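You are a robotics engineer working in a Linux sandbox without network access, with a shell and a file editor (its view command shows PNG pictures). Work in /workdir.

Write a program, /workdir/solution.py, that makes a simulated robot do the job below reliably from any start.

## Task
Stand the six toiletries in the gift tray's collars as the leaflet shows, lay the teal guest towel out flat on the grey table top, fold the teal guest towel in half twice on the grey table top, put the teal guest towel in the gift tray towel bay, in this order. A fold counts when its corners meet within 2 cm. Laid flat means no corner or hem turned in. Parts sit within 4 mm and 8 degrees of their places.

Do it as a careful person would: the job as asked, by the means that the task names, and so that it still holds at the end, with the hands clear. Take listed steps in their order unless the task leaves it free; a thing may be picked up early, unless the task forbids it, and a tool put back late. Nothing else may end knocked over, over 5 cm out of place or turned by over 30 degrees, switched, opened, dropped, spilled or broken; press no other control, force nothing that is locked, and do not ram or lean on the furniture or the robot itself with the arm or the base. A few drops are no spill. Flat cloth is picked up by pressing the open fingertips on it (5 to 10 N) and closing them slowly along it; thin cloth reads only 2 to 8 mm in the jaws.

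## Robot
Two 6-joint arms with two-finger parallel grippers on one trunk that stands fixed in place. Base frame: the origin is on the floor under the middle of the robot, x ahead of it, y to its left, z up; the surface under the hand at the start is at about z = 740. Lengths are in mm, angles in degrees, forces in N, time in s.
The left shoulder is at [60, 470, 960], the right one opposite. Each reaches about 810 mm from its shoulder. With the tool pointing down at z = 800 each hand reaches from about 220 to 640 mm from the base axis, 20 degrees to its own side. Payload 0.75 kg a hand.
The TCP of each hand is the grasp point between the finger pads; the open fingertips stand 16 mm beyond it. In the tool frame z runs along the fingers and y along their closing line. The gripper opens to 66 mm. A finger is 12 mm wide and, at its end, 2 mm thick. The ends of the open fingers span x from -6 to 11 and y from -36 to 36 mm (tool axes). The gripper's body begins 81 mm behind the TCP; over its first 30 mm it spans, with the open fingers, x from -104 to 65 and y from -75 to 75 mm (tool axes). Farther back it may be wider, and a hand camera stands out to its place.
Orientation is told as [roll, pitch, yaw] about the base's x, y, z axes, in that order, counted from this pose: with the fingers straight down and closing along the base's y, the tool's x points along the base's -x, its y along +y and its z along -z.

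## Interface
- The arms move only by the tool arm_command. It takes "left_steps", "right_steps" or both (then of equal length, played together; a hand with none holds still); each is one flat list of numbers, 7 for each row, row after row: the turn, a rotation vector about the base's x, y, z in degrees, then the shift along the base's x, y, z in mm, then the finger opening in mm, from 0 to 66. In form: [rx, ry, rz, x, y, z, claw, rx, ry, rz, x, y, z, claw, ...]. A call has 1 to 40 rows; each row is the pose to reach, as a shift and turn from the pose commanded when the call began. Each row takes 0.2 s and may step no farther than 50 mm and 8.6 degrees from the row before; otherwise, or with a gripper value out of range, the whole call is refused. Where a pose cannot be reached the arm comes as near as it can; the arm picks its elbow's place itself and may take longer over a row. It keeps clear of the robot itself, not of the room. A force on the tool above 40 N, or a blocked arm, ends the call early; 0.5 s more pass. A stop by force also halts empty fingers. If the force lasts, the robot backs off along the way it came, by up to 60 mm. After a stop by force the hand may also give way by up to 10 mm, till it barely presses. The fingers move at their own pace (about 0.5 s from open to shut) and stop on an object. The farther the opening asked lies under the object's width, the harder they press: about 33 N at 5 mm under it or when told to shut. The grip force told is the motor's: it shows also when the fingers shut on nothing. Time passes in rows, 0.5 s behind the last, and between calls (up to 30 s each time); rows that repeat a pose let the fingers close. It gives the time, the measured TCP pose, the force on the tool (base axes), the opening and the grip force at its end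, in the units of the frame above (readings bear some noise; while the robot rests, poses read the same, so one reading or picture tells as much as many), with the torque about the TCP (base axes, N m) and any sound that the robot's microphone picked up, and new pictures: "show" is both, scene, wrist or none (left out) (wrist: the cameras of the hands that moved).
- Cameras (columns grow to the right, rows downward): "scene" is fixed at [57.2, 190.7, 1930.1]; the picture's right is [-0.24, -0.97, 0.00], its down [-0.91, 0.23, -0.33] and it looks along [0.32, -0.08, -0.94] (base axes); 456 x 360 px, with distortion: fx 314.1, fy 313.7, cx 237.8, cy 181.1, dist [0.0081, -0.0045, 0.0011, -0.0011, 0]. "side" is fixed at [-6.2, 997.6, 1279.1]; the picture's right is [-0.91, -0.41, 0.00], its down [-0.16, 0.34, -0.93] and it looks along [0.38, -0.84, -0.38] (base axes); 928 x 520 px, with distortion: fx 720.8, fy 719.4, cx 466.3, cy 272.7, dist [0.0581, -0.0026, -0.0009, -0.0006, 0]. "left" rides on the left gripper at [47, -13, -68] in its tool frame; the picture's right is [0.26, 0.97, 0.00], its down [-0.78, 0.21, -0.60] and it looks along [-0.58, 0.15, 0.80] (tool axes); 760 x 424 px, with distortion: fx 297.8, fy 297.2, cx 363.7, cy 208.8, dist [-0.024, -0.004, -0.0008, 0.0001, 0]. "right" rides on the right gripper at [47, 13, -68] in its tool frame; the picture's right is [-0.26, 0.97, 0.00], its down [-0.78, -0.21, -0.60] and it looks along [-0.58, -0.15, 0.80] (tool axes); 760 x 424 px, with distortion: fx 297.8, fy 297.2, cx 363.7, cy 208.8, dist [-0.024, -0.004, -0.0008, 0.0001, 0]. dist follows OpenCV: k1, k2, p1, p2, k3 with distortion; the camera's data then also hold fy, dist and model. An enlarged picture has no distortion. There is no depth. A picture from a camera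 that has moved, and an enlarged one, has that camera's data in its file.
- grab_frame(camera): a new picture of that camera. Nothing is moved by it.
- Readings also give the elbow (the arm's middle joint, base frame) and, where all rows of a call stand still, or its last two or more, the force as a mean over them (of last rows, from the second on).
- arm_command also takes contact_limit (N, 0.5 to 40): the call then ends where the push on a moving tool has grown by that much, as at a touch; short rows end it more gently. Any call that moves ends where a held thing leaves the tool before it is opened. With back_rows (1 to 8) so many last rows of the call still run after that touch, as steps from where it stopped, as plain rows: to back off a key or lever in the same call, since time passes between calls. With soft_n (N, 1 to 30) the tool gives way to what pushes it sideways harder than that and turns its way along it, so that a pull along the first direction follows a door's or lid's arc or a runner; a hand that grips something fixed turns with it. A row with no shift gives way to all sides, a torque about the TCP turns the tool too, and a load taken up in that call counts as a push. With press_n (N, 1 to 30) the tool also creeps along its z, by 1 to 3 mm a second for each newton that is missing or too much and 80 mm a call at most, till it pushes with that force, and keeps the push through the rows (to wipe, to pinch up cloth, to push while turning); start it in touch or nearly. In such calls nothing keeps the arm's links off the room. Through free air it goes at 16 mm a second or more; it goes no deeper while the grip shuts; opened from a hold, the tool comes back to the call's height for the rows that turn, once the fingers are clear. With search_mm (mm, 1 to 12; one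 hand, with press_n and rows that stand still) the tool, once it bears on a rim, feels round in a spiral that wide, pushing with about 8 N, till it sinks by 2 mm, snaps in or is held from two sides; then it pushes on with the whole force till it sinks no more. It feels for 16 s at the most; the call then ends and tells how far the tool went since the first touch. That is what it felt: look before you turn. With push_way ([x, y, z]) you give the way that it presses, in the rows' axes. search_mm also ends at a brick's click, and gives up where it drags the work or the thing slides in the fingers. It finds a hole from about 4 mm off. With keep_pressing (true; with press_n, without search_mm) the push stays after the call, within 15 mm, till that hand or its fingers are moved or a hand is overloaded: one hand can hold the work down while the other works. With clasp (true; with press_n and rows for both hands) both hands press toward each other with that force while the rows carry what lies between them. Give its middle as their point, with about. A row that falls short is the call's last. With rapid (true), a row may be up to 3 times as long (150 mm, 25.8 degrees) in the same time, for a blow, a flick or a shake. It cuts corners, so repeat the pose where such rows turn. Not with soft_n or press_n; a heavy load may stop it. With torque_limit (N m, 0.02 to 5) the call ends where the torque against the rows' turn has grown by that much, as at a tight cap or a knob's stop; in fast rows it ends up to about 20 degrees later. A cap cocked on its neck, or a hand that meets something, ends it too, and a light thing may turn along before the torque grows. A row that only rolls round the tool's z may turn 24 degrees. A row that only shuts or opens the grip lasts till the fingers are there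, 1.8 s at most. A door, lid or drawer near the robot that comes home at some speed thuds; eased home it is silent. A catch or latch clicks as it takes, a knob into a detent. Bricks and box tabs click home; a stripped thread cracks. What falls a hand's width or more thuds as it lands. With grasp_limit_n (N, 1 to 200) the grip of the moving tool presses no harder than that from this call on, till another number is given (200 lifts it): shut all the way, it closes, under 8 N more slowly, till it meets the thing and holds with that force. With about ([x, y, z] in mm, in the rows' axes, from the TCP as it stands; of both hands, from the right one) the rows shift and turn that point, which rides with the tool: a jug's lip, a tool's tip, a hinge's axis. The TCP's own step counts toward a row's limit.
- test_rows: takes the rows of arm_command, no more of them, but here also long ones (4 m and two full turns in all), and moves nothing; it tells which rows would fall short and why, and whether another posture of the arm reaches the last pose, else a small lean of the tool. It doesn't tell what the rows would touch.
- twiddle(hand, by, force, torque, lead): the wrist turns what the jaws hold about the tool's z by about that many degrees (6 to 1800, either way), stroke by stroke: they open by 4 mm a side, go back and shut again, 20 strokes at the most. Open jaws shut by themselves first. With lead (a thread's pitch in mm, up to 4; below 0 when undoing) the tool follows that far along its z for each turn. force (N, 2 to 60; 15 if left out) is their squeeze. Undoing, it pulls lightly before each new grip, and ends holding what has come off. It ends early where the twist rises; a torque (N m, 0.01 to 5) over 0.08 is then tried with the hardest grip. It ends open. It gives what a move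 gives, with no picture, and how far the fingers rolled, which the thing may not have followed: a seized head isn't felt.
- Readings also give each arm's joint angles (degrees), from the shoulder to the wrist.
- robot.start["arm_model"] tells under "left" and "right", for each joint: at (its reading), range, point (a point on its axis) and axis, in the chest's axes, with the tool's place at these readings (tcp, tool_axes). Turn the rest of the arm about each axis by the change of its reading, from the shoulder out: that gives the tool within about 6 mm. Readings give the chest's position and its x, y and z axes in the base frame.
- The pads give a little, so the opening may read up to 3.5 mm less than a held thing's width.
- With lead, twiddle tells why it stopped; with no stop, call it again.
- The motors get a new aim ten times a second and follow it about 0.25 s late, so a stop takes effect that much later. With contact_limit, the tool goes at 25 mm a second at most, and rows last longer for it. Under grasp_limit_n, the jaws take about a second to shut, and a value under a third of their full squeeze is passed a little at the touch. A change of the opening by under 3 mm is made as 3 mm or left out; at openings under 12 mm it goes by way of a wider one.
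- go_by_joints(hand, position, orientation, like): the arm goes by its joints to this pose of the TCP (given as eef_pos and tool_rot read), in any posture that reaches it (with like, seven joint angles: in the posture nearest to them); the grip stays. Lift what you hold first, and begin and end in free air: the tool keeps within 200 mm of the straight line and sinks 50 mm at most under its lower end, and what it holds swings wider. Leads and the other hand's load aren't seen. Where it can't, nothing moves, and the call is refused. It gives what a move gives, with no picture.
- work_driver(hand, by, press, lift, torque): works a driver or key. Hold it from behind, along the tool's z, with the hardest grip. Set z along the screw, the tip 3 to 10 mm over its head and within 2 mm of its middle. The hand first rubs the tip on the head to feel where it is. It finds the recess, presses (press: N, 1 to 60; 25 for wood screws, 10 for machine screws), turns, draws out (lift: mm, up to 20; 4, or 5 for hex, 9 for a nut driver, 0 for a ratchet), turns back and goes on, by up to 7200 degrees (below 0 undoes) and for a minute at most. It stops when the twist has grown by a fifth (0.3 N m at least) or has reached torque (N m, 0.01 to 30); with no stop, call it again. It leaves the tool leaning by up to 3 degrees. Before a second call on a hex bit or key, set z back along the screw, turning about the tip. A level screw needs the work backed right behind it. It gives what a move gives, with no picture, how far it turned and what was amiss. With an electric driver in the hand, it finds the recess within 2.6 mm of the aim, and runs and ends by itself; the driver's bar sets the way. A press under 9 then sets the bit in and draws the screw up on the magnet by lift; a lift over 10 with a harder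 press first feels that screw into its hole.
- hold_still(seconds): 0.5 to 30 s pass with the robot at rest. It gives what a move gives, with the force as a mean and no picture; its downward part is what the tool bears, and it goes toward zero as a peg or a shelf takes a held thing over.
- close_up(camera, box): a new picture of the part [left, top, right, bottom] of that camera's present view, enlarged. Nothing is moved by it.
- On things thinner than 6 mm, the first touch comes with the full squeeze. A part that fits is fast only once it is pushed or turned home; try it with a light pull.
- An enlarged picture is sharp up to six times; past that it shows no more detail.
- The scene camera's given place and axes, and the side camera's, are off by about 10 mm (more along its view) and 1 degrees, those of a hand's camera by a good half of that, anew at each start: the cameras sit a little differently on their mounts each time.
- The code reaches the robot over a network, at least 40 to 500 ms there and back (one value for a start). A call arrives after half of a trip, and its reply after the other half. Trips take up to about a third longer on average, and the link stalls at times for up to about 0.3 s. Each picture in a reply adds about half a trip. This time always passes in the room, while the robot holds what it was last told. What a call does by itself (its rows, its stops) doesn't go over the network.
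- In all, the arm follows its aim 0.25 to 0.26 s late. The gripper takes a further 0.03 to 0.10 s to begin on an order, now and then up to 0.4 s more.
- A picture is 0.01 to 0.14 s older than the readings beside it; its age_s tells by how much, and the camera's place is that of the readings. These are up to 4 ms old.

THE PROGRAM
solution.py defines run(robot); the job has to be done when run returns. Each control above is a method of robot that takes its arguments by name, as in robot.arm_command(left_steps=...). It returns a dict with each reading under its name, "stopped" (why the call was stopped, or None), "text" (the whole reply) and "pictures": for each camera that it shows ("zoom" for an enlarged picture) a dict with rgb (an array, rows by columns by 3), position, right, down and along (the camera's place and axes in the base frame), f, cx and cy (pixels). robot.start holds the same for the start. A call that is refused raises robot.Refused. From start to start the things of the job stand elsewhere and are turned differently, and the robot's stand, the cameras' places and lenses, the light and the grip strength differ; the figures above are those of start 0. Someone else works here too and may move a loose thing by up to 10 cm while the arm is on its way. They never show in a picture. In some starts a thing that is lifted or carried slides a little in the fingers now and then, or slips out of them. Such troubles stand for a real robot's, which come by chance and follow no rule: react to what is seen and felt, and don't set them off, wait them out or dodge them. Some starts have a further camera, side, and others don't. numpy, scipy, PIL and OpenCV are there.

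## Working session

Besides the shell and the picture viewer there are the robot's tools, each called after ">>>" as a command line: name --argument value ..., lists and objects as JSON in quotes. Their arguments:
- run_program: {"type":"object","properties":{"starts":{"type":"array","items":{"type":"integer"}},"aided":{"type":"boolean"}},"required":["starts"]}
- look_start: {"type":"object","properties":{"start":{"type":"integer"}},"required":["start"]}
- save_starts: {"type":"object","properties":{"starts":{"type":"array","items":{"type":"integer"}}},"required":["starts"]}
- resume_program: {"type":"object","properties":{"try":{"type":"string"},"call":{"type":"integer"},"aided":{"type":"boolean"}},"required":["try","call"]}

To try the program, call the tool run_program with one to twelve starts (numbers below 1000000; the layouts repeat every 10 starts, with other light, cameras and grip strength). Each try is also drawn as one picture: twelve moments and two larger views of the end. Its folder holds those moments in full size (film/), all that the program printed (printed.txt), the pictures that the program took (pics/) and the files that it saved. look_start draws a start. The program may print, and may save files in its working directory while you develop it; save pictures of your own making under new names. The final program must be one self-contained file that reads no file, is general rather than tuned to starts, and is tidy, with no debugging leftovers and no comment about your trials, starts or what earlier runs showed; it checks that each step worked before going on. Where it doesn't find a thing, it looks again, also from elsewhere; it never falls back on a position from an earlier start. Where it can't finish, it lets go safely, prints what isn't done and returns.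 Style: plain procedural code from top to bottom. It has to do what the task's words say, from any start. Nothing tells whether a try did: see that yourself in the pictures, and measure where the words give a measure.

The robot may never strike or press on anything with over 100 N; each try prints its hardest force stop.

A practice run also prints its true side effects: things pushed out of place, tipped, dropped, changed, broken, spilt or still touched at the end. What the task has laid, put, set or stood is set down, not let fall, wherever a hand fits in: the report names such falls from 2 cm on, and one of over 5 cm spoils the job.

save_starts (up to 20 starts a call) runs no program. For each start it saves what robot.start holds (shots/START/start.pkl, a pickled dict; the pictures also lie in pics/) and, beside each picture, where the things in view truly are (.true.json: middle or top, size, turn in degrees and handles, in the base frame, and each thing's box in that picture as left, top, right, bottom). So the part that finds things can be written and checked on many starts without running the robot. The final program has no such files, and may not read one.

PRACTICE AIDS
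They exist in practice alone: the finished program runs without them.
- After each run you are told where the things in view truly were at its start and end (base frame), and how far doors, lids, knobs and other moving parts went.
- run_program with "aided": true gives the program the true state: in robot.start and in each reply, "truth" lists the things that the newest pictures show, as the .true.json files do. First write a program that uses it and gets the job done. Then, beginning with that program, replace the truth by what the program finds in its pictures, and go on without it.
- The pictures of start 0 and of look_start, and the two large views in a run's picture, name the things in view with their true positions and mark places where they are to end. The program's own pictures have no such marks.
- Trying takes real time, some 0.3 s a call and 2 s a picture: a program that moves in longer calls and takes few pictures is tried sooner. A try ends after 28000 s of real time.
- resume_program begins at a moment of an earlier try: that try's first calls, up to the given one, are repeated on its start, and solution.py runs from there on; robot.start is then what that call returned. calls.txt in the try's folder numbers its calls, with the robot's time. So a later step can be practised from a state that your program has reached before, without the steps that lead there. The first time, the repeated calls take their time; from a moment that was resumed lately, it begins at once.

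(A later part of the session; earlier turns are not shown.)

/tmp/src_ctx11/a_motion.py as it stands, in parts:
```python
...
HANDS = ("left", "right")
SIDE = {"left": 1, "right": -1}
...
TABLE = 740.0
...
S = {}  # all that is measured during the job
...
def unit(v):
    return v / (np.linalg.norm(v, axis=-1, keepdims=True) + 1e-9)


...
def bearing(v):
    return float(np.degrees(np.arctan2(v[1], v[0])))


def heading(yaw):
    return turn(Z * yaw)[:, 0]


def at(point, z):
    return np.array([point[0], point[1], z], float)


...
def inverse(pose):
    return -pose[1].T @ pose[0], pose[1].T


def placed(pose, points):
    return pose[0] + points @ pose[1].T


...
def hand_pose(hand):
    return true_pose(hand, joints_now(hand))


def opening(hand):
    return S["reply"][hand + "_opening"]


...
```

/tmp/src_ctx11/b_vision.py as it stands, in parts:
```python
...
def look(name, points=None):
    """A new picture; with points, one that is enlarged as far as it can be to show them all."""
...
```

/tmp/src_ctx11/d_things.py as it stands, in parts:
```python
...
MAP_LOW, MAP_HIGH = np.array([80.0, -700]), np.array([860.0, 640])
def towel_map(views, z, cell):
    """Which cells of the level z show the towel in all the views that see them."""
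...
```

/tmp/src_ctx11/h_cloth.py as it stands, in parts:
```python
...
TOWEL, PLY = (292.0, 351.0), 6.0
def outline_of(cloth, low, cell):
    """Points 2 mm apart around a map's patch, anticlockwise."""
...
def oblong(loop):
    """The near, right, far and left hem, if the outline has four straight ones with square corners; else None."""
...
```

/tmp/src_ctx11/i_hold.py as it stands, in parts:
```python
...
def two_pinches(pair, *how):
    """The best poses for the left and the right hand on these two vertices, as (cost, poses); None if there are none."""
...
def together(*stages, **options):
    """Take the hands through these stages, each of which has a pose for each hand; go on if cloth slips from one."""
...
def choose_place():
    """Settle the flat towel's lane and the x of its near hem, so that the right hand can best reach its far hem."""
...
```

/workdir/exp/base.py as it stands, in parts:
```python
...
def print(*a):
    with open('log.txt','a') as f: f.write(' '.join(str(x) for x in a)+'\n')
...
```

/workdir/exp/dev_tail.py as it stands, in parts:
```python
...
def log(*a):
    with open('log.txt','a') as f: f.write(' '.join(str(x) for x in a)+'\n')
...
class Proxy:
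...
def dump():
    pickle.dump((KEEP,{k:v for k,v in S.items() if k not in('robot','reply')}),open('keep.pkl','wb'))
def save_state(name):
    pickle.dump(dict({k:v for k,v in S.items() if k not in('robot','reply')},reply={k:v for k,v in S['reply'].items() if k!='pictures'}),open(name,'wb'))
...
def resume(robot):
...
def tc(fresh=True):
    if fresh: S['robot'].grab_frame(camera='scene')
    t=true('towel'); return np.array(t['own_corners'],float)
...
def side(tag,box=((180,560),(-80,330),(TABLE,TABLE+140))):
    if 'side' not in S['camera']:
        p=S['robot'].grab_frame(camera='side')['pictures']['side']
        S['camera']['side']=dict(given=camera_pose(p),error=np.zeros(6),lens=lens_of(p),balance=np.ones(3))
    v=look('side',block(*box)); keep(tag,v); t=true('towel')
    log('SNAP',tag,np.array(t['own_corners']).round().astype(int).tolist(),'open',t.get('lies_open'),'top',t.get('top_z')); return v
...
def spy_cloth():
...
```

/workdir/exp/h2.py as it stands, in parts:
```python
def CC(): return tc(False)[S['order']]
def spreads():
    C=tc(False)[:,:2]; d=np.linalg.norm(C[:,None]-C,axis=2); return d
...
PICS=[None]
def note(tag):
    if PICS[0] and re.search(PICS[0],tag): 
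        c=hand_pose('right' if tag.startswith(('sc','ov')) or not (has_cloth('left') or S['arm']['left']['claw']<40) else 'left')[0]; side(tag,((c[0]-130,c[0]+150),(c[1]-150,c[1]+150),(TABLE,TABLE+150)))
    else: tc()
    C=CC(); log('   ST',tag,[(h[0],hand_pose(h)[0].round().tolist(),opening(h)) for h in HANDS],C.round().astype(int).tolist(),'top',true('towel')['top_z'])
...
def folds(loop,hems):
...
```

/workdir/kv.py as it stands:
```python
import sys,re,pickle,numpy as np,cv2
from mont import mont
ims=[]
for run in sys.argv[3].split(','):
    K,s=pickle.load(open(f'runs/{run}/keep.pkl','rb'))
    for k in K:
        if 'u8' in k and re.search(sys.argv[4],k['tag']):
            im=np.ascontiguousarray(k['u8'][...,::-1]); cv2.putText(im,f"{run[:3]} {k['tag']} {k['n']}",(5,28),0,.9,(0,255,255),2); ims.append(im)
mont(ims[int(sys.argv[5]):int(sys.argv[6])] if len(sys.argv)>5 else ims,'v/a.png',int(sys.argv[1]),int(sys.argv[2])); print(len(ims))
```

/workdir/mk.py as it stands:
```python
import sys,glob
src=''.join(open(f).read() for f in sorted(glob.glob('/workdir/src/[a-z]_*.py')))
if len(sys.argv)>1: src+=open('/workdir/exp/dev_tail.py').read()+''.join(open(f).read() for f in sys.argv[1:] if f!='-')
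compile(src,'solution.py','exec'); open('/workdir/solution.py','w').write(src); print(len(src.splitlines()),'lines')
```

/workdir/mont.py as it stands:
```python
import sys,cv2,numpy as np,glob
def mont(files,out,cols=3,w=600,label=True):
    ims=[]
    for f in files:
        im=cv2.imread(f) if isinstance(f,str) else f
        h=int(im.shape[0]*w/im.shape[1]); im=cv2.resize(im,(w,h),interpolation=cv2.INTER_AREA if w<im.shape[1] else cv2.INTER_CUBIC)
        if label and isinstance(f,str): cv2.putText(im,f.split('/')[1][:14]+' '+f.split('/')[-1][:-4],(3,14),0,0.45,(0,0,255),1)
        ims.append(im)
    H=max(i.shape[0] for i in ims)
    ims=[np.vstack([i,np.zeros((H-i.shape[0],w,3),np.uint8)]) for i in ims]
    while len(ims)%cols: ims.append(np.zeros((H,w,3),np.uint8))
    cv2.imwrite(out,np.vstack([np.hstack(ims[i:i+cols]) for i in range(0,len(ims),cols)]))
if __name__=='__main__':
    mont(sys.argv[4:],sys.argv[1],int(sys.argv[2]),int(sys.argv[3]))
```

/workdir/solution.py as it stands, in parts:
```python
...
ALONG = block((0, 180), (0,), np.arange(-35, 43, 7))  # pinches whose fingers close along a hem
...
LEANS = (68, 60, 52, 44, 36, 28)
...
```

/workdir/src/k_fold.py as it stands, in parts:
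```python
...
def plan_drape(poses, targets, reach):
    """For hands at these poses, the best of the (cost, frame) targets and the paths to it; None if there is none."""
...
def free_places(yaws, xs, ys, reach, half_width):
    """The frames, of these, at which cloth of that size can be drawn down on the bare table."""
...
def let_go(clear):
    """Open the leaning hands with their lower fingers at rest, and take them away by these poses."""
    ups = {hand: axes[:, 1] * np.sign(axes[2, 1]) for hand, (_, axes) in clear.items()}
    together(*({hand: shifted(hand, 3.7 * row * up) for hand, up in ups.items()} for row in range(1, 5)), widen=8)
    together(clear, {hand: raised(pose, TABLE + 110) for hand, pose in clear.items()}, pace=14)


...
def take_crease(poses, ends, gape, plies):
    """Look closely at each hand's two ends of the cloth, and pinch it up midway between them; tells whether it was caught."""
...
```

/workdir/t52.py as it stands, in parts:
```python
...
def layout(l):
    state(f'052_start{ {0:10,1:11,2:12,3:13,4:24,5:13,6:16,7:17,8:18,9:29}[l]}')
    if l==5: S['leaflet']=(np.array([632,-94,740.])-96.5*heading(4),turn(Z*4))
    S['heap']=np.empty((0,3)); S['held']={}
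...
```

```bash
cd /workdir && cat > exp/w15.py <<'E'
C0=COURSE
COURSES=dict(d=C0,
  taut=lambda r:((-r-22,r+16),(-r+45,r-4),(-r/2+25,r/2+45),(-8,50),(0,14),(18,40)),
  long=lambda r:((-r-22,r+16),(-r+38,r-14),(-r/2-5,r/2),(-40,14),(10,14),(28,40)),
  flat=lambda r:((-r-22,r+16),(-r+38,r-14),(-r/2+4,r/2+18),(-24,32),(0,8),(18,40)))
def trials(poses,targets,reach,params):
    global COURSE
    target,paths=plan_drape(poses,targets,reach); log('   plan',target[0],bearing(target[1][:,0]))
    stages = [dict(zip(paths, p)) for p in zip(*paths.values())]
    together(*stages[:5], pace=20, rest=6); first=True
    for prm in params:
        COURSE=COURSES[prm[0]]; LEANS[:]=[l for l in (84,76,68,60,52,44,36,28,14,0) if l<=prm[1]]
        plan=plan_drape(poses,[(0,target)],reach)
        if not plan: log('RES skip',prm); continue
        P=plan[1]; st=[dict(zip(P,p)) for p in zip(*P.values())]
        if not first: together(st[7],st[4],pace=20,rest=7)
        first=False
        tc(); H=placed(inverse(target),CC())
        together(*st[5:-1],pace=prm[2]); side(str(prm),((300,620),(-80,330),(TABLE,TABLE+80))); C=placed(inverse(target),CC())[:,:2]
        L=[round(np.degrees(np.arcsin(abs(q[1][2,1])))) for q in P['left'][5:10]]
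        if len(P)==1: log('RES',prm,L,'hang',(H-H[1]).round().astype(int).tolist(),'laid',(C-C[1]).round().astype(int).tolist(),spreads().max().round(),[opening(h) for h in P])
        else: log('RES',prm,L,'hang',(H[3]-H[0]).round(),(H[2]-H[1]).round(),'laid',(C[3]-C[0]).round(),(C[2]-C[1]).round(),[opening(h) for h in P])
    return target,st
def fold(poses, ends, gape, plies, targets, reach):
    if not take_crease(poses, ends, gape, plies): return None
    poses = {hand: hand_pose(hand) for hand in poses}
    if len(poses) > 1:
        taut = 3 * unit(poses["left"][0] - poses["right"][0])
        poses = {hand: (point + SIDE[hand] * taut, axes) for hand, (point, axes) in poses.items()}
    together({hand: (point + 45 * Z, axes) for hand, (point, axes) in poses.items()}, pace=12)
    params=[('d',68,16),('d',84,16),('d',44,16),('taut',68,16),('long',68,16),('d',68,30),('d',68,8),('d',68,16)] if plies==1 else [('d',68,16),('d',84,16),('d',44,16),('d',14,16),('taut',68,16),('long',68,16),('d',68,30),('d',68,8),('d',68,16)]
    target,st=trials(poses,targets,reach,params)
    let_go(st[-1])
    S["towel"] = at(placed(target, -reach / 2 * X), TABLE); note('free')
    return target
def body(robot):
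    spy_cloth(); PICS[0]='hangs|laid|free|scoop'
    views=[look(h) for h in HANDS]; loop=outline_of(towel_map(views,TABLE+PLY/2,2.0),MAP_LOW,2.0); hems=oblong(loop)
    folds(loop,hems)
def run(robot):
    robot=Proxy(robot); resume(robot)
    try: body(robot)
    except Exception: log(traceback.format_exc()); print('failed')
    log('END',robot.n); dump(); save_state('state.pkl')
E
python3 mk.py exp/h2.py exp/w15.py
```

```text
2542 lines
```

>>> resume_program --try "052_start11" --call 404 --aided true

```text
start 11: the program ran to its end; ended at 903 s after 131 calls; force stops 0; side effects: none; picture: runs/062_start11/film.png
truly, at the start (base frame, mm): small shower gel bottle middle [383.0, 390.0, 783.0], turned 75.0 degrees; small bath foam bottle middle [301.0, 250.0, 783.0], turned -65.0 degrees; rose soap carton middle [551.0, 297.0, 775.0], turned 161.0 degrees; body butter jar middle [328.0, 551.0, 760.0], turned -42.0 degrees; lip balm stick middle [395.0, 243.0, 773.0], turned -49.0 degrees; bath oil vial middle [421.0, 338.0, 772.0], turned -77.0 degrees; teal guest towel middle [494.0, 59.0, 763.0], its own corners [[453.0, 135.0, 743.0], [442.0, 30.0, 743.0], [499.0, -85.0, 743.0], [501.0, 133.0, 751.0]], 22% lying open; grey table top top [578.0, 50.0, 740.0], turned 90.0 degrees; gift tray towel bay top [378.0, -260.0, 746.0], turned 90.0 degrees; gift tray middle [413.0, -260.0, 755.0], turned -90.0 degrees; gift set leaflet middle [715.0, -3.0, 873.0], turned -100.0 degrees
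truly, at the end (base frame, mm): small shower gel bottle middle [515.0, -148.0, 789.0], turned 121.0 degrees; small bath foam bottle middle [515.0, -188.0, 789.0], turned 10.0 degrees; rose soap carton middle [516.0, -242.0, 781.0], turned 90.0 degrees; body butter jar middle [515.0, -302.0, 766.0], turned -133.0 degrees; lip balm stick middle [516.0, -344.0, 779.0], turned -47.0 degrees; bath oil vial middle [515.0, -376.0, 778.0], turned -62.0 degrees; teal guest towel middle [394.0, -49.0, 758.0], its own corners [[483.0, -2.0, 761.0], [477.0, 33.0, 749.0], [476.0, 34.0, 743.0], [474.0, -10.0, 743.0]], 24% lying open; grey table top top [578.0, 50.0, 740.0], turned 90.0 degrees; gift tray towel bay top [378.0, -261.0, 746.0], turned 90.0 degrees; gift tray middle [413.0, -261.0, 755.0], turned -90.0 degrees; gift set leaflet middle [715.0, -3.0, 873.0], turned -100.0 degrees
```

```bash
cd /workdir; grep -E "ST |RES|goals|plan|lopsided|Error|short" runs/062_start11/log.txt | cut -c1-360; python3 kv.py 6 320 062_start11 '.' | tail -2
```

```text
   goals [('l', [378.8, 290.0], [375.9, 289.0, 746.0], [375.1, 289.3, 741.3]), ('r', [360.7, -24.6], [362.2, -22.6, 746.0], [362.9, -20.1, 744.7])]
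   ST down [('l', [375.0, 289.0, 741.0], 39.8), ('r', [363.0, -20.0, 745.0], 39.6)] [[237, 315, 745], [218, -32, 745], [508, -51, 743], [530, 304, 744]] top 754.0
   plan [410. 140. 740.] 180.0
RES ('d', 68, 16) [68, 68, 68, 60, 52] hang [-11.  -7.  10.] [-16.  -4.   6.] laid [ 2. -5.] [-3. -7.] [3.8, 3.4]
RES ('d', 84, 16) [84, 84, 84, 60, 52] hang [-37.  -4.  15.] [-25.  -3.  10.] laid [ 2. -5.] [-5. -4.] [3.8, 3.4]
RES ('d', 44, 16) [44, 36, 44, 44, 44] hang [-21.  -4.   5.] [-10.  -3.   5.] laid [-3. -2.] [ 0. -4.] [3.8, 3.4]
RES ('taut', 68, 16) [68, 68, 68, 68, 52] hang [-35.  -4.   9.] [-11.  -3.   7.] laid [ 0. -2.] [ 1. -3.] [3.8, 3.6]
RES ('long', 68, 16) [68, 68, 68, 52, 52] hang [-24.  -2.   9.] [-6. -3.  7.] laid [ 0. -2.] [ 0. -3.] [3.8, 3.6]
RES ('d', 68, 30) [68, 68, 68, 60, 52] hang [-23.  -2.   9.] [-11.  -3.   7.] laid [ 0. -2.] [ 1. -3.] [3.8, 3.6]
RES ('d', 68, 8) [68, 68, 68, 60, 52] hang [-24.  -1.   9.] [-10.  -3.   8.] laid [-1. -2.] [ 0. -4.] [3.8, 3.6]
RES ('d', 68, 16) [68, 68, 68, 60, 52] hang [-32.  -2.   9.] [-11.  -3.   7.] laid [-1. -2.] [ 1. -3.] [3.8, 3.6]
   ST free [('l', [393.0, 297.0, 851.0], 32.4), ('r', [394.0, -16.0, 850.0], 32.5)] [[546, 315, 743], [543, -43, 743], [542, -40, 750], [547, 317, 749]] top 760.0
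RES1 bottom-top [1. 2.] [-1.  3.]
   goals [('l', [474.0, 138.9], [471.3, 138.2, 749.0], [473.9, 136.8, 743.5])]
   ST down [('l', [474.0, 137.0, 744.0], 59.8), ('r', [288.0, -492.0, 1044.0], 66.0)] [[546, 314, 743], [543, -43, 743], [542, -40, 750], [547, 317, 749]] top 760.0
   plan [370.  40. 740.] -149.99999999999997
RES ('d', 68, 16) [67, 67, 67, 51, 43] hang [[-34, -2, 2], [0, 0, 0], [21, -23, 0], [-60, 12, 28]] laid [[-19, -17], [0, 0], [23, 2], [-3, 9]] 46.0 [7.5]
RES skip ('d', 84, 16)
RES ('d', 44, 16) [43, 43, 43, 43, 43] hang [[-8, 4, 3], [0, 0, 0], [20, -5, 7], [-9, 31, 29]] laid [[-5, -1], [0, 0], [27, 9], [14, 21]] 34.0 [7.5]
RES ('d', 14, 16) [13, 13, 13, 13, 13] hang [[-6, 2, 1], [0, 0, 0], [20, 0, 14], [-15, 26, 24]] laid [[-12, 1], [0, 0], [31, 9], [3, 21]] 43.0 [7.3]
RES ('taut', 68, 16) [67, 67, 67, 51, 43] hang [[-8, 4, 3], [0, 0, 0], [24, -7, 15], [-10, 25, 39]] laid [[-3, -1], [0, 0], [41, 2], [31, 11]] 44.0 [6.9]
RES ('long', 68, 16) [67, 67, 67, 43, 35] hang [[-11, 6, 5], [0, 0, 0], [25, -9, 18], [-14, 17, 41]] laid [[0, 1], [0, 0], [49, -1], [31, 9]] 50.0 [6.6]
RES ('d', 68, 30) [67, 67, 67, 51, 43] hang [[-6, 4, 5], [0, 0, 0], [27, -7, 18], [-6, 17, 43]] laid [[-1, 3], [0, 0], [52, 9], [31, 18]] 53.0 [6.1]
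RES ('d', 68, 8) [67, 67, 67, 51, 43] hang [[-9, 3, 6], [0, 0, 0], [27, -9, 19], [-11, 13, 42]] laid [[-1, 0], [0, 0], [49, 10], [29, 14]] 51.0 [5.8]
RES ('d', 68, 16) [67, 67, 67, 51, 43] hang [[-6, 2, 7], [0, 0, 0], [22, -4, 21], [-8, 15, 45]] laid [[1, 2], [0, 0], [44, 12], [32, 18]] 45.0 [5.2]
   ST free [('l', [356.0, 29.0, 850.0], 31.9), ('r', [288.0, -492.0, 1044.0], 66.0)] [[555, 87, 749], [554, 89, 743], [523, 57, 743], [535, 58, 760]] top 788.0
RES2 44.6 [[-19, -6], [-19, -8], [24, 4], [13, 9]]
   ST scoop down [('l', [291.0, 489.0, 1040.0], 66.0), ('r', [359.0, 38.0, 751.0], 62.5)] [[555, 87, 749], [554, 89, 743], [523, 57, 743], [535, 58, 760]] top 788.0
   ST scooped [('l', [291.0, 490.0, 1040.0], 66.0), ('r', [386.0, 61.0, 751.0], 8.2)] [[562, 85, 749], [562, 87, 743], [529, 57, 743], [541, 56, 760]] top 783.0
   plan [(7, 4, 41), (-3, 3, 28), (-9, 7, 28), (-10, 9, 28), (-7, 17, 25), (-4, 26, 27), (0, 35, 27), (-7, 47, 15), (2, 57, 30), (9, 66, 50), (15, 73, 59), (19, 79, 59), (21, 84, 59), (23, 87, 50), (24, 89, 42), (25, 91, 21)]
#531 t=899 real=1016 move<together<lay_in<folds r n=33 [ 374.6 -114.3  781.2] F=[ 6.2  9.2 -5.4] o=7.3 g=16.4   ['right hand out of reach, approached as far as the arm can: row 17 (row 17: joint 6 at its end (1 is at the shoulder); short by 9.0 mm and 1.0 degrees)'] 
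   ST laid [('l', [291.0, 490.0, 1040.0], 66.0), ('r', [375.0, -114.0, 781.0], 7.3)] [[478, 31, 749], [476, 33, 743], [474, -11, 743], [483, -4, 760]] top 802.0
   ST free [('l', [291.0, 490.0, 1040.0], 66.0), ('r', [380.0, -124.0, 855.0], 31.6)] [[477, 33, 749], [476, 34, 743], [474, -10, 743], [483, -2, 761]] top 799.0
RES3 True 44.0 [[-19, 0], [-20, -1], [24, -4], [16, 5]] [-14.5 212.7  17.2]
22
```

View /workdir/v/a.png

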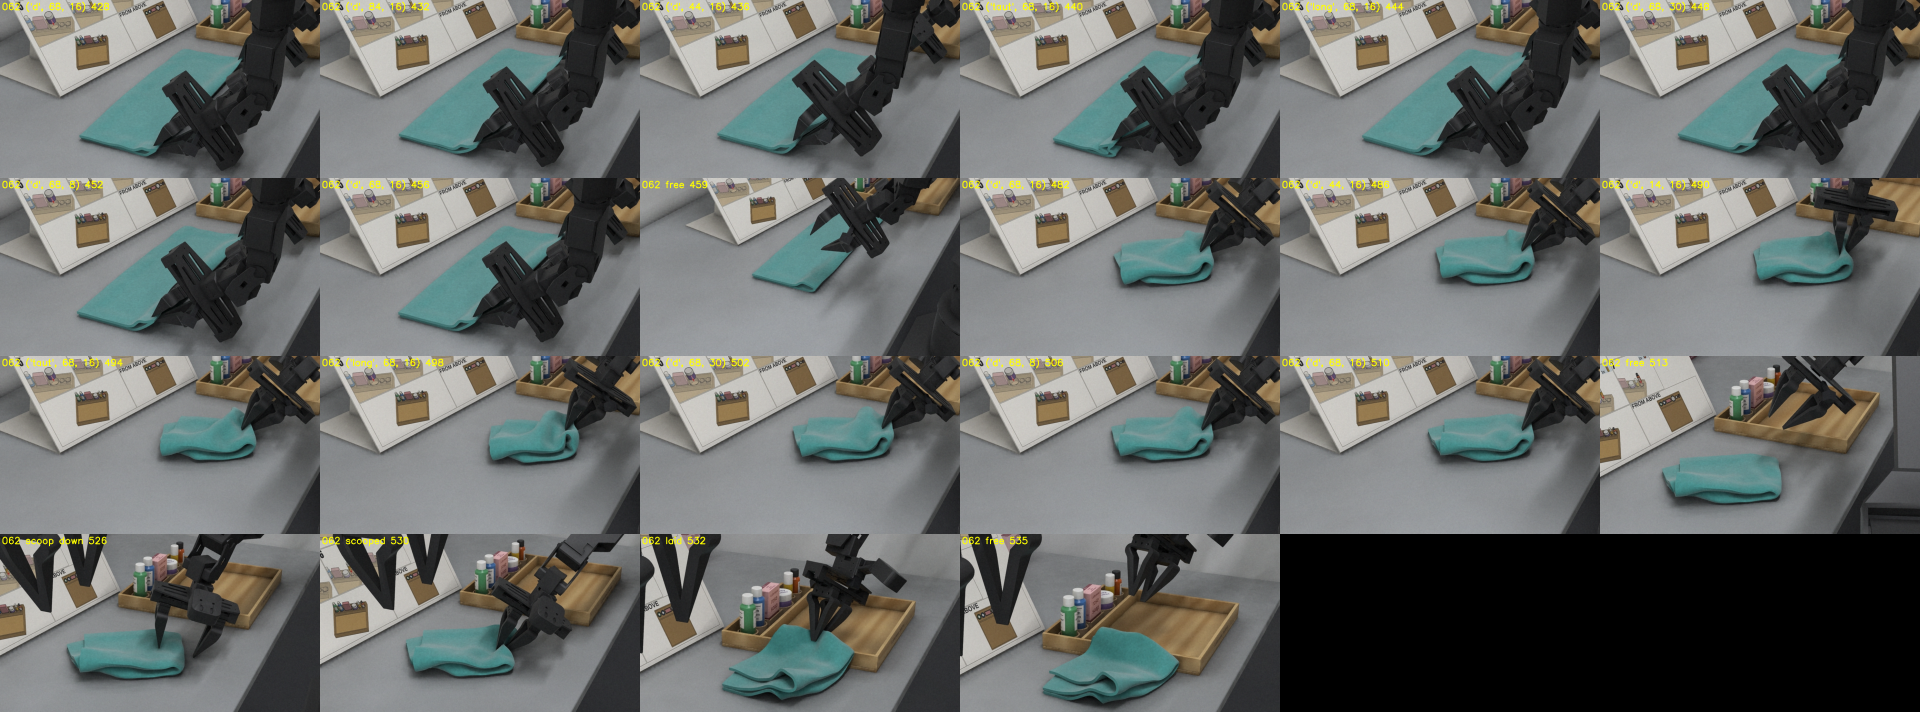

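```bash
cd /workdir && ls runs | tail -14; for r in 053 054 055 056 057 058 059; do echo == $r; grep -hE "ST |RES" runs/${r}_start*/log.txt | cut -c1-220 | tail -14; done
```

```text
052_start18
052_start22
052_start24
052_start29
053_start11
054_start11
055_start11
056_start11
057_start11
058_start11
059_start11
060_start11
061_start11
062_start11
== 053
   ST down [('l', [377.0, 289.0, 741.0], 39.8), ('r', [359.0, -22.0, 745.0], 39.6)] [[237, 315, 745], [218, -32, 745], [508, -51, 743], [530, 304, 744]] top 754.0
   ST pinched [('l', [378.0, 288.0, 741.0], 5.2), ('r', [361.0, -21.0, 745.0], 3.8)] [[257, 318, 745], [231, -37, 745], [494, -51, 743], [517, 305, 743]] top 757.0
   ST hangs [('l', [247.0, 259.0, 893.0], 5.0), ('r', [247.0, -62.0, 889.0], 3.6)] [[242, 278, 760], [234, -77, 753], [255, -74, 755], [257, 281, 759]] top 906.0
   ST laid [('l', [417.0, 257.0, 754.0], 5.0), ('r', [415.0, -60.0, 761.0], 3.8)] [[291, 274, 751], [290, -81, 751], [305, -79, 744], [301, 277, 743]] top 772.0
   ST free [('l', [436.0, 257.0, 822.0], 41.9), ('r', [435.0, -59.0, 827.0], 42.3)] [[291, 274, 751], [289, -81, 751], [304, -79, 744], [301, 277, 743]] top 769.0
RES1 {'single': 1} [5.2, 3.8] [10.  3.] [15.  2.]
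   ST down [('l', [357.0, 93.0, 744.0], 59.8), ('r', [292.0, -492.0, 1040.0], 66.0)] [[291, 270, 751], [289, -81, 751], [304, -79, 744], [301, 274, 743]] top 769.0
   ST pinched [('l', [359.0, 89.0, 744.0], 7.9), ('r', [292.0, -492.0, 1040.0], 66.0)] [[287, 238, 751], [285, -59, 751], [299, -58, 745], [297, 242, 743]] top 789.0
   ST hangs [('l', [358.0, -23.0, 899.0], 7.9), ('r', [292.0, -492.0, 1040.0], 66.0)] [[285, 4, 760], [269, -59, 765], [289, -39, 752], [285, -16, 749]] top 932.0
   ST laid [('l', [362.0, 163.0, 777.0], 7.9), ('r', [292.0, -492.0, 1039.0], 66.0)] [[288, 51, 743], [267, 34, 755], [292, 27, 748], [291, 32, 743]] top 813.0
   ST free [('l', [365.0, 181.0, 850.0], 41.7), ('r', [292.0, -492.0, 1039.0], 66.0)] [[288, 51, 743], [267, 34, 756], [292, 27, 748], [291, 32, 743]] top 773.0
RES2 {'single': 1} [7.9] 27.0 [25. -7.] [24. -2.] [21. 17.]
== 054
   ST down [('l', [376.0, 286.0, 741.0], 39.8), ('r', [354.0, -24.0, 745.0], 39.6)] [[237, 315, 745], [218, -32, 745], [508, -51, 743], [530, 304, 744]] top 753.0
   ST pinched [('l', [379.0, 286.0, 741.0], 5.0), ('r', [356.0, -22.0, 745.0], 5.1)] [[258, 318, 745], [236, -38, 745], [501, -52, 743], [518, 305, 744]] top 756.0
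   ST hangs [('l', [249.0, 259.0, 895.0], 4.6), ('r', [251.0, -64.0, 888.0], 4.5)] [[252, 275, 760], [261, -81, 764], [289, -64, 743], [272, 288, 763]] top 908.0
   ST laid [('l', [418.0, 257.0, 753.0], 4.6), ('r', [416.0, -59.0, 760.0], 4.3)] [[294, 275, 744], [299, -82, 765], [319, -65, 743], [333, 285, 743]] top 768.0
   ST free [('l', [436.0, 258.0, 823.0], 42.1), ('r', [436.0, -59.0, 827.0], 42.3)] [[295, 275, 744], [298, -81, 764], [319, -65, 743], [333, 286, 743]] top 775.0
RES1 {'single': 1, 'd1': -6, 'lean2': 60} [5.0, 5.1] [38. 11.] [21. 16.]
   ST down [('l', [350.0, 102.0, 744.0], 60.0), ('r', [291.0, -491.0, 1040.0], 66.0)] [[295, 274, 744], [298, -81, 764], [319, -65, 743], [333, 285, 743]] top 775.0
   ST pinched [('l', [352.0, 99.0, 744.0], 8.5), ('r', [291.0, -492.0, 1040.0], 66.0)] [[293, 251, 743], [298, -67, 766], [316, -55, 743], [330, 263, 743]] top 775.0
   ST hangs [('l', [357.0, -21.0, 899.0], 8.4), ('r', [291.0, -492.0, 1040.0], 66.0)] [[297, 14, 753], [286, -19, 743], [288, 7, 744], [305, 26, 743]] top 916.0
   ST laid [('l', [363.0, 161.0, 783.0], 7.8), ('r', [291.0, -492.0, 1039.0], 66.0)] [[304, 57, 744], [291, 14, 754], [295, 7, 743], [311, 63, 743]] top 795.0
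   ST free [('l', [365.0, 213.0, 865.0], 29.7), ('r', [291.0, -492.0, 1039.0], 66.0)] [[304, 57, 744], [291, 13, 754], [295, 7, 743], [311, 63, 743]] top 774.0
RES2 {'single': 1, 'd1': -6, 'lean2': 60} [8.5] 58.0 [ 4. -6.] [20. 50.] [13. 44.]
== 055
   ST down [('l', [371.0, 285.0, 741.0], 39.8), ('r', [350.0, -22.0, 745.0], 39.6)] [[237, 315, 745], [218, -32, 745], [508, -51, 743], [530, 304, 744]] top 754.0
   ST pinched [('l', [375.0, 283.0, 742.0], 5.0), ('r', [350.0, -20.0, 745.0], 5.0)] [[257, 318, 745], [235, -38, 746], [496, -52, 743], [518, 304, 744]] top 756.0
   ST hangs [('l', [247.0, 256.0, 895.0], 5.0), ('r', [249.0, -61.0, 888.0], 5.0)] [[250, 276, 760], [247, -78, 766], [288, -64, 743], [270, 288, 762]] top 905.0
   ST laid [('l', [417.0, 255.0, 754.0], 5.0), ('r', [416.0, -57.0, 760.0], 5.0)] [[293, 275, 744], [311, -79, 767], [331, -65, 743], [330, 285, 743]] top 771.0
   ST free [('l', [435.0, 256.0, 823.0], 41.9), ('r', [435.0, -55.0, 827.0], 41.7)] [[292, 275, 743], [308, -80, 768], [330, -65, 743], [330, 285, 743]] top 768.0
RES1 {'single': 1, 'd1': -10, 'lean2': 60, 'sx': -20} [5.0, 5.0] [38. 10.] [22. 15.]
   ST down [('l', [333.0, 102.0, 744.0], 59.8), ('r', [291.0, -492.0, 1041.0], 65.7)] [[291, 271, 743], [308, -79, 768], [330, -65, 743], [328, 282, 743]] top 768.0
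   ST pinched [('l', [336.0, 98.0, 744.0], 8.5), ('r', [291.0, -492.0, 1040.0], 65.7)] [[282, 240, 743], [300, -65, 767], [327, -57, 743], [318, 257, 743]] top 777.0
   ST hangs [('l', [358.0, -23.0, 900.0], 8.2), ('r', [291.0, -492.0, 1040.0], 65.7)] [[297, 2, 764], [276, -49, 763], [285, -24, 748], [303, -13, 743]] top 929.0
   ST laid [('l', [361.0, 162.0, 782.0], 7.6), ('r', [291.0, -492.0, 1040.0], 65.7)] [[306, 33, 743], [281, 25, 753], [287, 14, 743], [307, 7, 743]] top 806.0
   ST free [('l', [364.0, 212.0, 865.0], 29.5), ('r', [291.0, -492.0, 1040.0], 65.7)] [[306, 33, 743], [281, 25, 753], [287, 14, 743], [307, 7, 743]] top 779.0
RES2 {'single': 1, 'd1': -10, 'lean2': 60, 'sx': -20} [8.5] 32.0 [  6. -11.] [ 26. -18.] [25.  8.]
== 056
   ST down [('l', [379.0, 287.0, 741.0], 39.8), ('r', [357.0, -22.0, 745.0], 39.6)] [[237, 315, 745], [218, -32, 745], [508, -51, 743], [530, 304, 744]] top 754.0
   ST pinched [('l', [381.0, 286.0, 741.0], 5.2), ('r', [358.0, -21.0, 745.0], 4.2)] [[259, 316, 745], [239, -41, 745], [489, -52, 743], [520, 303, 743]] top 758.0
   ST hangs [('l', [282.0, 257.0, 894.0], 4.8), ('r', [278.0, -59.0, 887.0], 4.2)] [[280, 275, 760], [288, -81, 765], [292, -71, 752], [297, 283, 761]] top 908.0
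   ST laid [('l', [419.0, 256.0, 756.0], 4.8), ('r', [420.0, -59.0, 762.0], 4.2)] [[293, 271, 751], [304, -87, 754], [305, -76, 746], [309, 279, 743]] top 773.0
   ST free [('l', [438.0, 258.0, 824.0], 41.9), ('r', [439.0, -61.0, 827.0], 42.0)] [[292, 271, 751], [302, -86, 752], [304, -76, 745], [308, 279, 743]] top 771.0
RES1 {'single': 1, 'd1': -3, 'lean2': 60, 'gape2': 46.0, 'drag1': 10} [5.2, 4.2] [16.  8.] [ 2. 10.]
   ST down [('l', [363.0, 90.0, 744.0], 45.6), ('r', [293.0, -493.0, 1040.0], 66.0)] [[292, 268, 751], [302, -86, 752], [304, -76, 745], [308, 275, 743]] top 772.0
   ST pinched [('l', [364.0, 86.0, 744.0], 7.0), ('r', [292.0, -493.0, 1040.0], 66.0)] [[298, 246, 751], [297, -68, 751], [302, -69, 745], [314, 253, 743]] top 782.0
   ST hangs [('l', [356.0, -25.0, 904.0], 6.5), ('r', [292.0, -493.0, 1040.0], 66.0)] [[310, 19, 751], [277, -40, 757], [304, -4, 743], [319, 18, 743]] top 922.0
   ST laid [('l', [360.0, 162.0, 784.0], 4.6), ('r', [292.0, -493.0, 1040.0], 66.0)] [[311, 49, 743], [284, 20, 765], [309, 4, 756], [319, 20, 743]] top 798.0
   ST free [('l', [362.0, 215.0, 865.0], 29.7), ('r', [292.0, -493.0, 1039.0], 66.0)] [[311, 49, 743], [284, 19, 765], [310, 4, 756], [320, 20, 743]] top 776.0
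RES2 {'single': 1, 'd1': -3, 'lean2': 60, 'gape2': 46.0, 'drag1': 10} [7.0] 45.0 [ 26. -15.] [36.  1.] [27. 30.]
== 057
   ST down [('l', [386.0, 287.0, 741.0], 32.9), ('r', [366.0, -20.0, 745.0], 32.7)] [[238, 316, 745], [219, -33, 745], [508, -51, 743], [530, 304, 744]] top 753.0
   ST pinched [('l', [389.0, 285.0, 741.0], 2.4), ('r', [368.0, -15.0, 745.0], 4.0)] [[257, 319, 745], [236, -37, 745], [498, -50, 743], [518, 307, 743]] top 757.0
   ST hangs [('l', [254.0, 254.0, 904.0], 2.2), ('r', [255.0, -58.0, 899.0], 4.0)] [[234, 274, 757], [247, -81, 762], [256, -69, 762], [249, 287, 786]] top 909.0
   ST laid [('l', [413.0, 255.0, 752.0], 2.2), ('r', [411.0, -56.0, 759.0], 4.0)] [[272, 276, 744], [287, -82, 752], [294, -69, 744], [316, 287, 743]] top 767.0
   ST open [('l', [430.0, 255.0, 752.0], 42.0), ('r', [429.0, -55.0, 758.0], 41.5)] [[269, 275, 744], [286, -81, 752], [293, -69, 745], [313, 287, 743]] top 761.0
   ST combed [('l', [455.0, 255.0, 747.0], 42.0), ('r', [453.0, -56.0, 752.0], 41.5)] [[277, 276, 745], [288, -82, 752], [295, -69, 744], [320, 287, 743]] top 757.0
   ST free [('l', [456.0, 256.0, 814.0], 42.0), ('r', [455.0, -54.0, 816.0], 41.5)] [[276, 276, 744], [288, -81, 752], [295, -69, 744], [318, 287, 743]] top 758.0
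RES1 {'single': 1, 'd1': 4} [2.4, 4.0] [42. 11.] [ 7. 12.]
== 058
   ST down [('l', [375.0, 297.0, 741.0], 39.3), ('r', [364.0, -34.0, 743.0], 39.3)] [[237, 315, 745], [218, -32, 745], [508, -51, 743], [530, 304, 744]] top 754.0
   ST pinched [('l', [375.0, 292.0, 742.0], 5.4), ('r', [364.0, -28.0, 745.0], 4.6)] [[251, 324, 745], [224, -33, 745], [501, -56, 743], [524, 302, 743]] top 757.0
   ST hangs [('l', [262.0, 251.0, 911.0], 5.4), ('r', [261.0, -70.0, 912.0], 4.6)] [[249, 280, 815], [189, -59, 787], [269, -97, 803], [259, 256, 784]] top 921.0
   ST laid [('l', [407.0, 250.0, 749.0], 5.2), ('r', [404.0, -72.0, 755.0], 4.6)] [[283, 279, 743], [264, -79, 745], [335, -103, 745], [305, 252, 743]] top 765.0
   ST open [('l', [406.0, 272.0, 747.0], 35.5), ('r', [406.0, -92.0, 752.0], 35.9)] [[280, 280, 743], [264, -77, 745], [334, -101, 745], [303, 254, 743]] top 758.0
   ST free [('l', [407.0, 272.0, 816.0], 35.5), ('r', [409.0, -93.0, 821.0], 36.1)] [[279, 280, 743], [264, -77, 745], [335, -101, 745], [302, 254, 743]] top 759.0
RES1 {'pleat': 1} [5.4, 4.6] [ 23. -26.] [ 71. -24.]
== 059
   ST down [('l', [379.0, 286.0, 742.0], 39.8), ('r', [365.0, -21.0, 747.0], 39.6)] [[239, 316, 745], [218, -32, 745], [508, -51, 743], [530, 304, 744]] top 754.0
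   ST pinched [('l', [381.0, 285.0, 742.0], 5.2), ('r', [367.0, -17.0, 747.0], 5.4)] [[260, 319, 745], [236, -38, 745], [497, -51, 743], [519, 305, 744]] top 756.0
   ST hangs [('l', [234.0, 231.0, 906.0], 4.8), ('r', [233.0, -83.0, 904.0], 5.1)] [[226, 253, 774], [222, -100, 766], [239, -99, 768], [245, 256, 772]] top 917.0
   ST laid [('l', [380.0, 229.0, 749.0], 5.0), ('r', [383.0, -75.0, 762.0], 5.0)] [[253, 252, 751], [251, -103, 752], [259, -100, 745], [257, 256, 743]] top 767.0
   ST open [('l', [380.0, 229.0, 781.0], 36.0), ('r', [384.0, -79.0, 789.0], 36.1)] [[252, 252, 751], [249, -103, 752], [258, -100, 745], [257, 256, 743]] top 761.0
   ST free [('l', [382.0, 228.0, 850.0], 36.0), ('r', [387.0, -78.0, 855.0], 36.1)] [[252, 252, 751], [249, -103, 752], [258, -100, 745], [257, 256, 743]] top 761.0
RES1 {'lean1': 45, 'tilts': (10, 25), 'crease': 385, 'lane': 75} [5.2, 5.4] [5. 4.] [9. 3.]
```

```bash
cd /workdir && cat > t57.py <<'E'
exec(open('t52.py').read().split("if __name__")[0])
other_hand=lambda h: np.empty((0,3))
def dummy(p,inward): return dict(point=p,inward=inward)
for l in map(int,sys.argv[1:]):
    layout(l); choose_place(); y,near=S['place']; t=time.time(); c=np.array([near+146,y,TABLE])
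    poses=two_pinches(dict(left=dummy(c+175*Y,-Y),right=dummy(c-175*Y,Y)),18,ALONG)[1]
    res=[]
    for target in free_places((-60,-45,-30,-15,0,15,120,135,150,165,180,195),np.arange(290,471,30),np.arange(-20,141,20),138,178):
        way=target[1][:,0]; mid=placed(target,-66*X)
        a,b=sorted([dummy(mid+73*way,-way),dummy(mid-73*way,way)],key=lambda s:-s['point'][1]-0.3*s['point'][0])
        found=two_pinches(dict(left=a,right=b),20,ALONG) or two_pinches(dict(left=b,right=a),20,ALONG)
        if not found: continue
        plan=plan_drape(poses,[(0,target)],138)
        if not plan: continue
        res.append((round(found[0],1),round(bearing(way)),int(target[0][0]),int(target[0][1]),[round(np.degrees(np.arcsin(abs(p[-1][1][2,1])))) for p in plan[1].values()],[(int(p[0][0]),int(p[0][1]),round(bearing(-p[1][:,0])),round(np.degrees(np.arccos(-p[1][2,2])))) for p in found[1].values()]))
    print(l,len(res),round(time.time()-t))
    seen=set()
    for r in sorted(res):
        if r[1] not in seen: print('   ',r); seen.add(r[1])
E
(python3 t57.py 1 5 > /tmp/a.txt &  python3 t57.py 4 6 > /tmp/b.txt; wait; cat /tmp/a.txt /tmp/b.txt)
```

```text
1 1 2
    (np.float64(4.6), -165, 320, 80, [14, 0], [(434, 110, 15, 21), (332, 83, 15, 28)])
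5 0 11
4 0 32
6 2 4
    (np.float64(5.4), -165, 350, 80, [44, 14], [(464, 110, 15, 14), (362, 83, 15, 35)])
```

```bash
cd /workdir && cat > t58.py <<'E'
exec(open('t52.py').read().split("if __name__")[0])
other_hand=lambda h: np.empty((0,3))
def dummy(p,inward): return dict(point=p,inward=inward)
layout(2)
for yaw in (0,-15,-30,-45,-60,-90):
    print('crease line yaw',yaw)
    for y in (130,100,70,40,10,-20):
        out=[]
        for x in (270,300,330,360,390,420,450,480):
            mid=np.array([x,y,TABLE]); way=heading(yaw)
            a,b=dummy(mid+73*way,-way),dummy(mid-73*way,way)
            f=[two_pinches(dict(left=p,right=q),20,ALONG) for p,q in ((a,b),(b,a))]
            out.append('/'.join('%3.1f'%g[0] if g else ' - ' for g in f))
        print('  ',y,*out,sep='  ')
for l in (1,4,5,6):
    layout(l)
    for yaw in (0,-15,-30,-45,180,165,150,135):
        P=np.array([placed(f,-66*X)[:2] for f in free_places((yaw,),np.arange(250,520,10),np.arange(-40,141,10),138,178)])
        print(l,yaw,len(P) and (P[:,0].min().round(),P[:,0].max().round(),P[:,1].min().round()))
E
python3 t58.py
```

```text
crease line yaw 0
    130   - / -    - / -    - / -    - / -    - / -    - / -    - / -    - / - 
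    100   - / -    - / -    - / -    - / -    - / -    - / -    - / -    - / - 
    70   - / -    - / -    - / -    - / -    - / -    - / -    - / -    - / - 
    40   - / -    - / -    - / -    - / -    - / -    - / -    - / -    - / - 
    10   - / -    - / -    - / -    - / -    - / -    - / -    - / -    - / - 
    -20   - / -    - / -    - / -    - / -    - / -    - / -    - / -    - / - 
crease line yaw -15
    130   - / -    - / -    - / -    - / -    - / -    - / -    - / -    - / - 
    100   - / -    - / -    - / -    - / -    - / -    - / -    - / -    - / - 
    70   - / -    - / -    - / -    - / -    - / -    - / -    - / -    - / - 
    40   - / -    - / -    - / -    - / -    - / -    - / -    - / -    - / - 
    10   - / -    - / -    - / -    - / -    - / -    - / -    - / -    - / - 
    -20   - / -    - / -    - / -    - / -    - / -    - / -    - / -    - / - 
crease line yaw -30
    130   - / -    - / -    - / -    - / -    - / -    - / -    - / -    - / - 
    100   - / -    - / -    - / -    - / -    - / -    - / -    - / -    - / - 
    70   - / -    - / -    - / -    - / -    - / -    - / -    - / -    - / - 
    40   - / -    - / -    - / -    - / -    - / -    - / -    - / -    - / - 
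    10   - / -    - / -    - / -    - / -    - / -    - / -    - / -    - / - 
    -20   - / -    - / -    - / -    - / -    - / -    - / -    - / -    - / - 
crease line yaw -45
    130   - / -    - / -    - / -    - / -    - / -    - / -    - / -    - / - 
    100   - / -    - / -    - / -    - / -    - / -    - / -    - / -    - / - 
    70   - / -    - / -    - / -    - / -    - / -    - / -    - / -    - / - 
    40   - / -    - / -    - / -    - / -    - / -    - / -    - / -    - / - 
    10   - / -    - / -    - / -    - / -    - /8.2   - / -    - / -    - / - 
    -20   - / -    - / -    - / -    - / -    - / -    - / -    - / -    - / - 
crease line yaw -60
    130   - / -    - / -    - / -    - / -    - / -    - / -    - / -    - / - 
    100   - / -    - / -    - / -    - / -    - / -    - / -    - / -    - / - 
    70   - / -    - / -    - / -    - / -    - / -    - / -    - / -    - / - 
    40   - / -    - / -    - / -    - / -    - /5.2   - / -    - / -    - / - 
    10   - / -    - / -    - / -    - /4.7   - /4.1   - /4.0   - / -    - / - 
    -20   - / -    - / -    - / -    - / -    - / -    - / -    - /4.4   - / - 
crease line yaw -90
    130   - /3.5   - /3.6   - /4.4   - /4.0   - /4.3   - /5.0   - /6.9   - / - 
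    100   - /3.6   - /5.0   - /4.5   - /4.5   - /4.5   - /4.4   - /5.0   - / - 
    70   - / -    - / -    - /4.6   - /4.6   - /4.3   - /4.3   - /4.3   - /5.2
    40   - / -    - / -    - / -    - /4.4   - /4.4   - /4.4   - /4.1   - /4.4
    10   - / -    - / -    - /4.6   - /4.6   - /4.3   - /4.2   - /4.2   - /4.3
    -20   - / -    - / -    - /4.6   - /4.6   - /4.3   - /4.3   - /4.3   - /4.4
1 0 (np.float64(314.0), np.float64(444.0), np.float64(80.0))
1 -15 (np.float64(356.0), np.float64(446.0), np.float64(87.0))
1 -30 (np.float64(393.0), np.float64(453.0), np.float64(93.0))
1 -45 (np.float64(413.0), np.float64(463.0), np.float64(77.0))
1 180 (np.float64(316.0), np.float64(506.0), np.float64(80.0))
1 165 (np.float64(354.0), np.float64(514.0), np.float64(93.0))
1 150 (np.float64(387.0), np.float64(457.0), np.float64(97.0))
1 135 (np.float64(417.0), np.float64(427.0), np.float64(93.0))
4 0 (np.float64(274.0), np.float64(444.0), np.float64(-40.0))
4 -15 (np.float64(316.0), np.float64(446.0), np.float64(-23.0))
4 -30 (np.float64(353.0), np.float64(453.0), np.float64(-7.0))
4 -45 (np.float64(373.0), np.float64(463.0), np.float64(7.0))
4 180 (np.float64(316.0), np.float64(436.0), np.float64(-40.0))
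4 165 (np.float64(314.0), np.float64(464.0), np.float64(-57.0))
4 150 (np.float64(347.0), np.float64(477.0), np.float64(-53.0))
4 135 (np.float64(367.0), np.float64(477.0), np.float64(-17.0))
5 0 (np.float64(264.0), np.float64(424.0), np.float64(20.0))
5 -15 (np.float64(306.0), np.float64(436.0), np.float64(37.0))
5 -30 (np.float64(343.0), np.float64(453.0), np.float64(33.0))
5 -45 (np.float64(373.0), np.float64(463.0), np.float64(97.0))
5 180 (np.float64(316.0), np.float64(406.0), np.float64(20.0))
5 165 (np.float64(314.0), np.float64(404.0), np.float64(43.0))
5 150 (np.float64(337.0), np.float64(387.0), np.float64(47.0))
5 135 0
6 0 (np.float64(374.0), np.float64(444.0), np.float64(30.0))
6 -15 (np.float64(416.0), np.float64(446.0), np.float64(37.0))
6 -30 (np.float64(453.0), np.float64(453.0), np.float64(43.0))
6 -45 0
6 180 (np.float64(366.0), np.float64(576.0), np.float64(20.0))
6 165 (np.float64(414.0), np.float64(574.0), np.float64(43.0))
6 150 (np.float64(447.0), np.float64(537.0), np.float64(47.0))
6 135 (np.float64(467.0), np.float64(497.0), np.float64(43.0))
```

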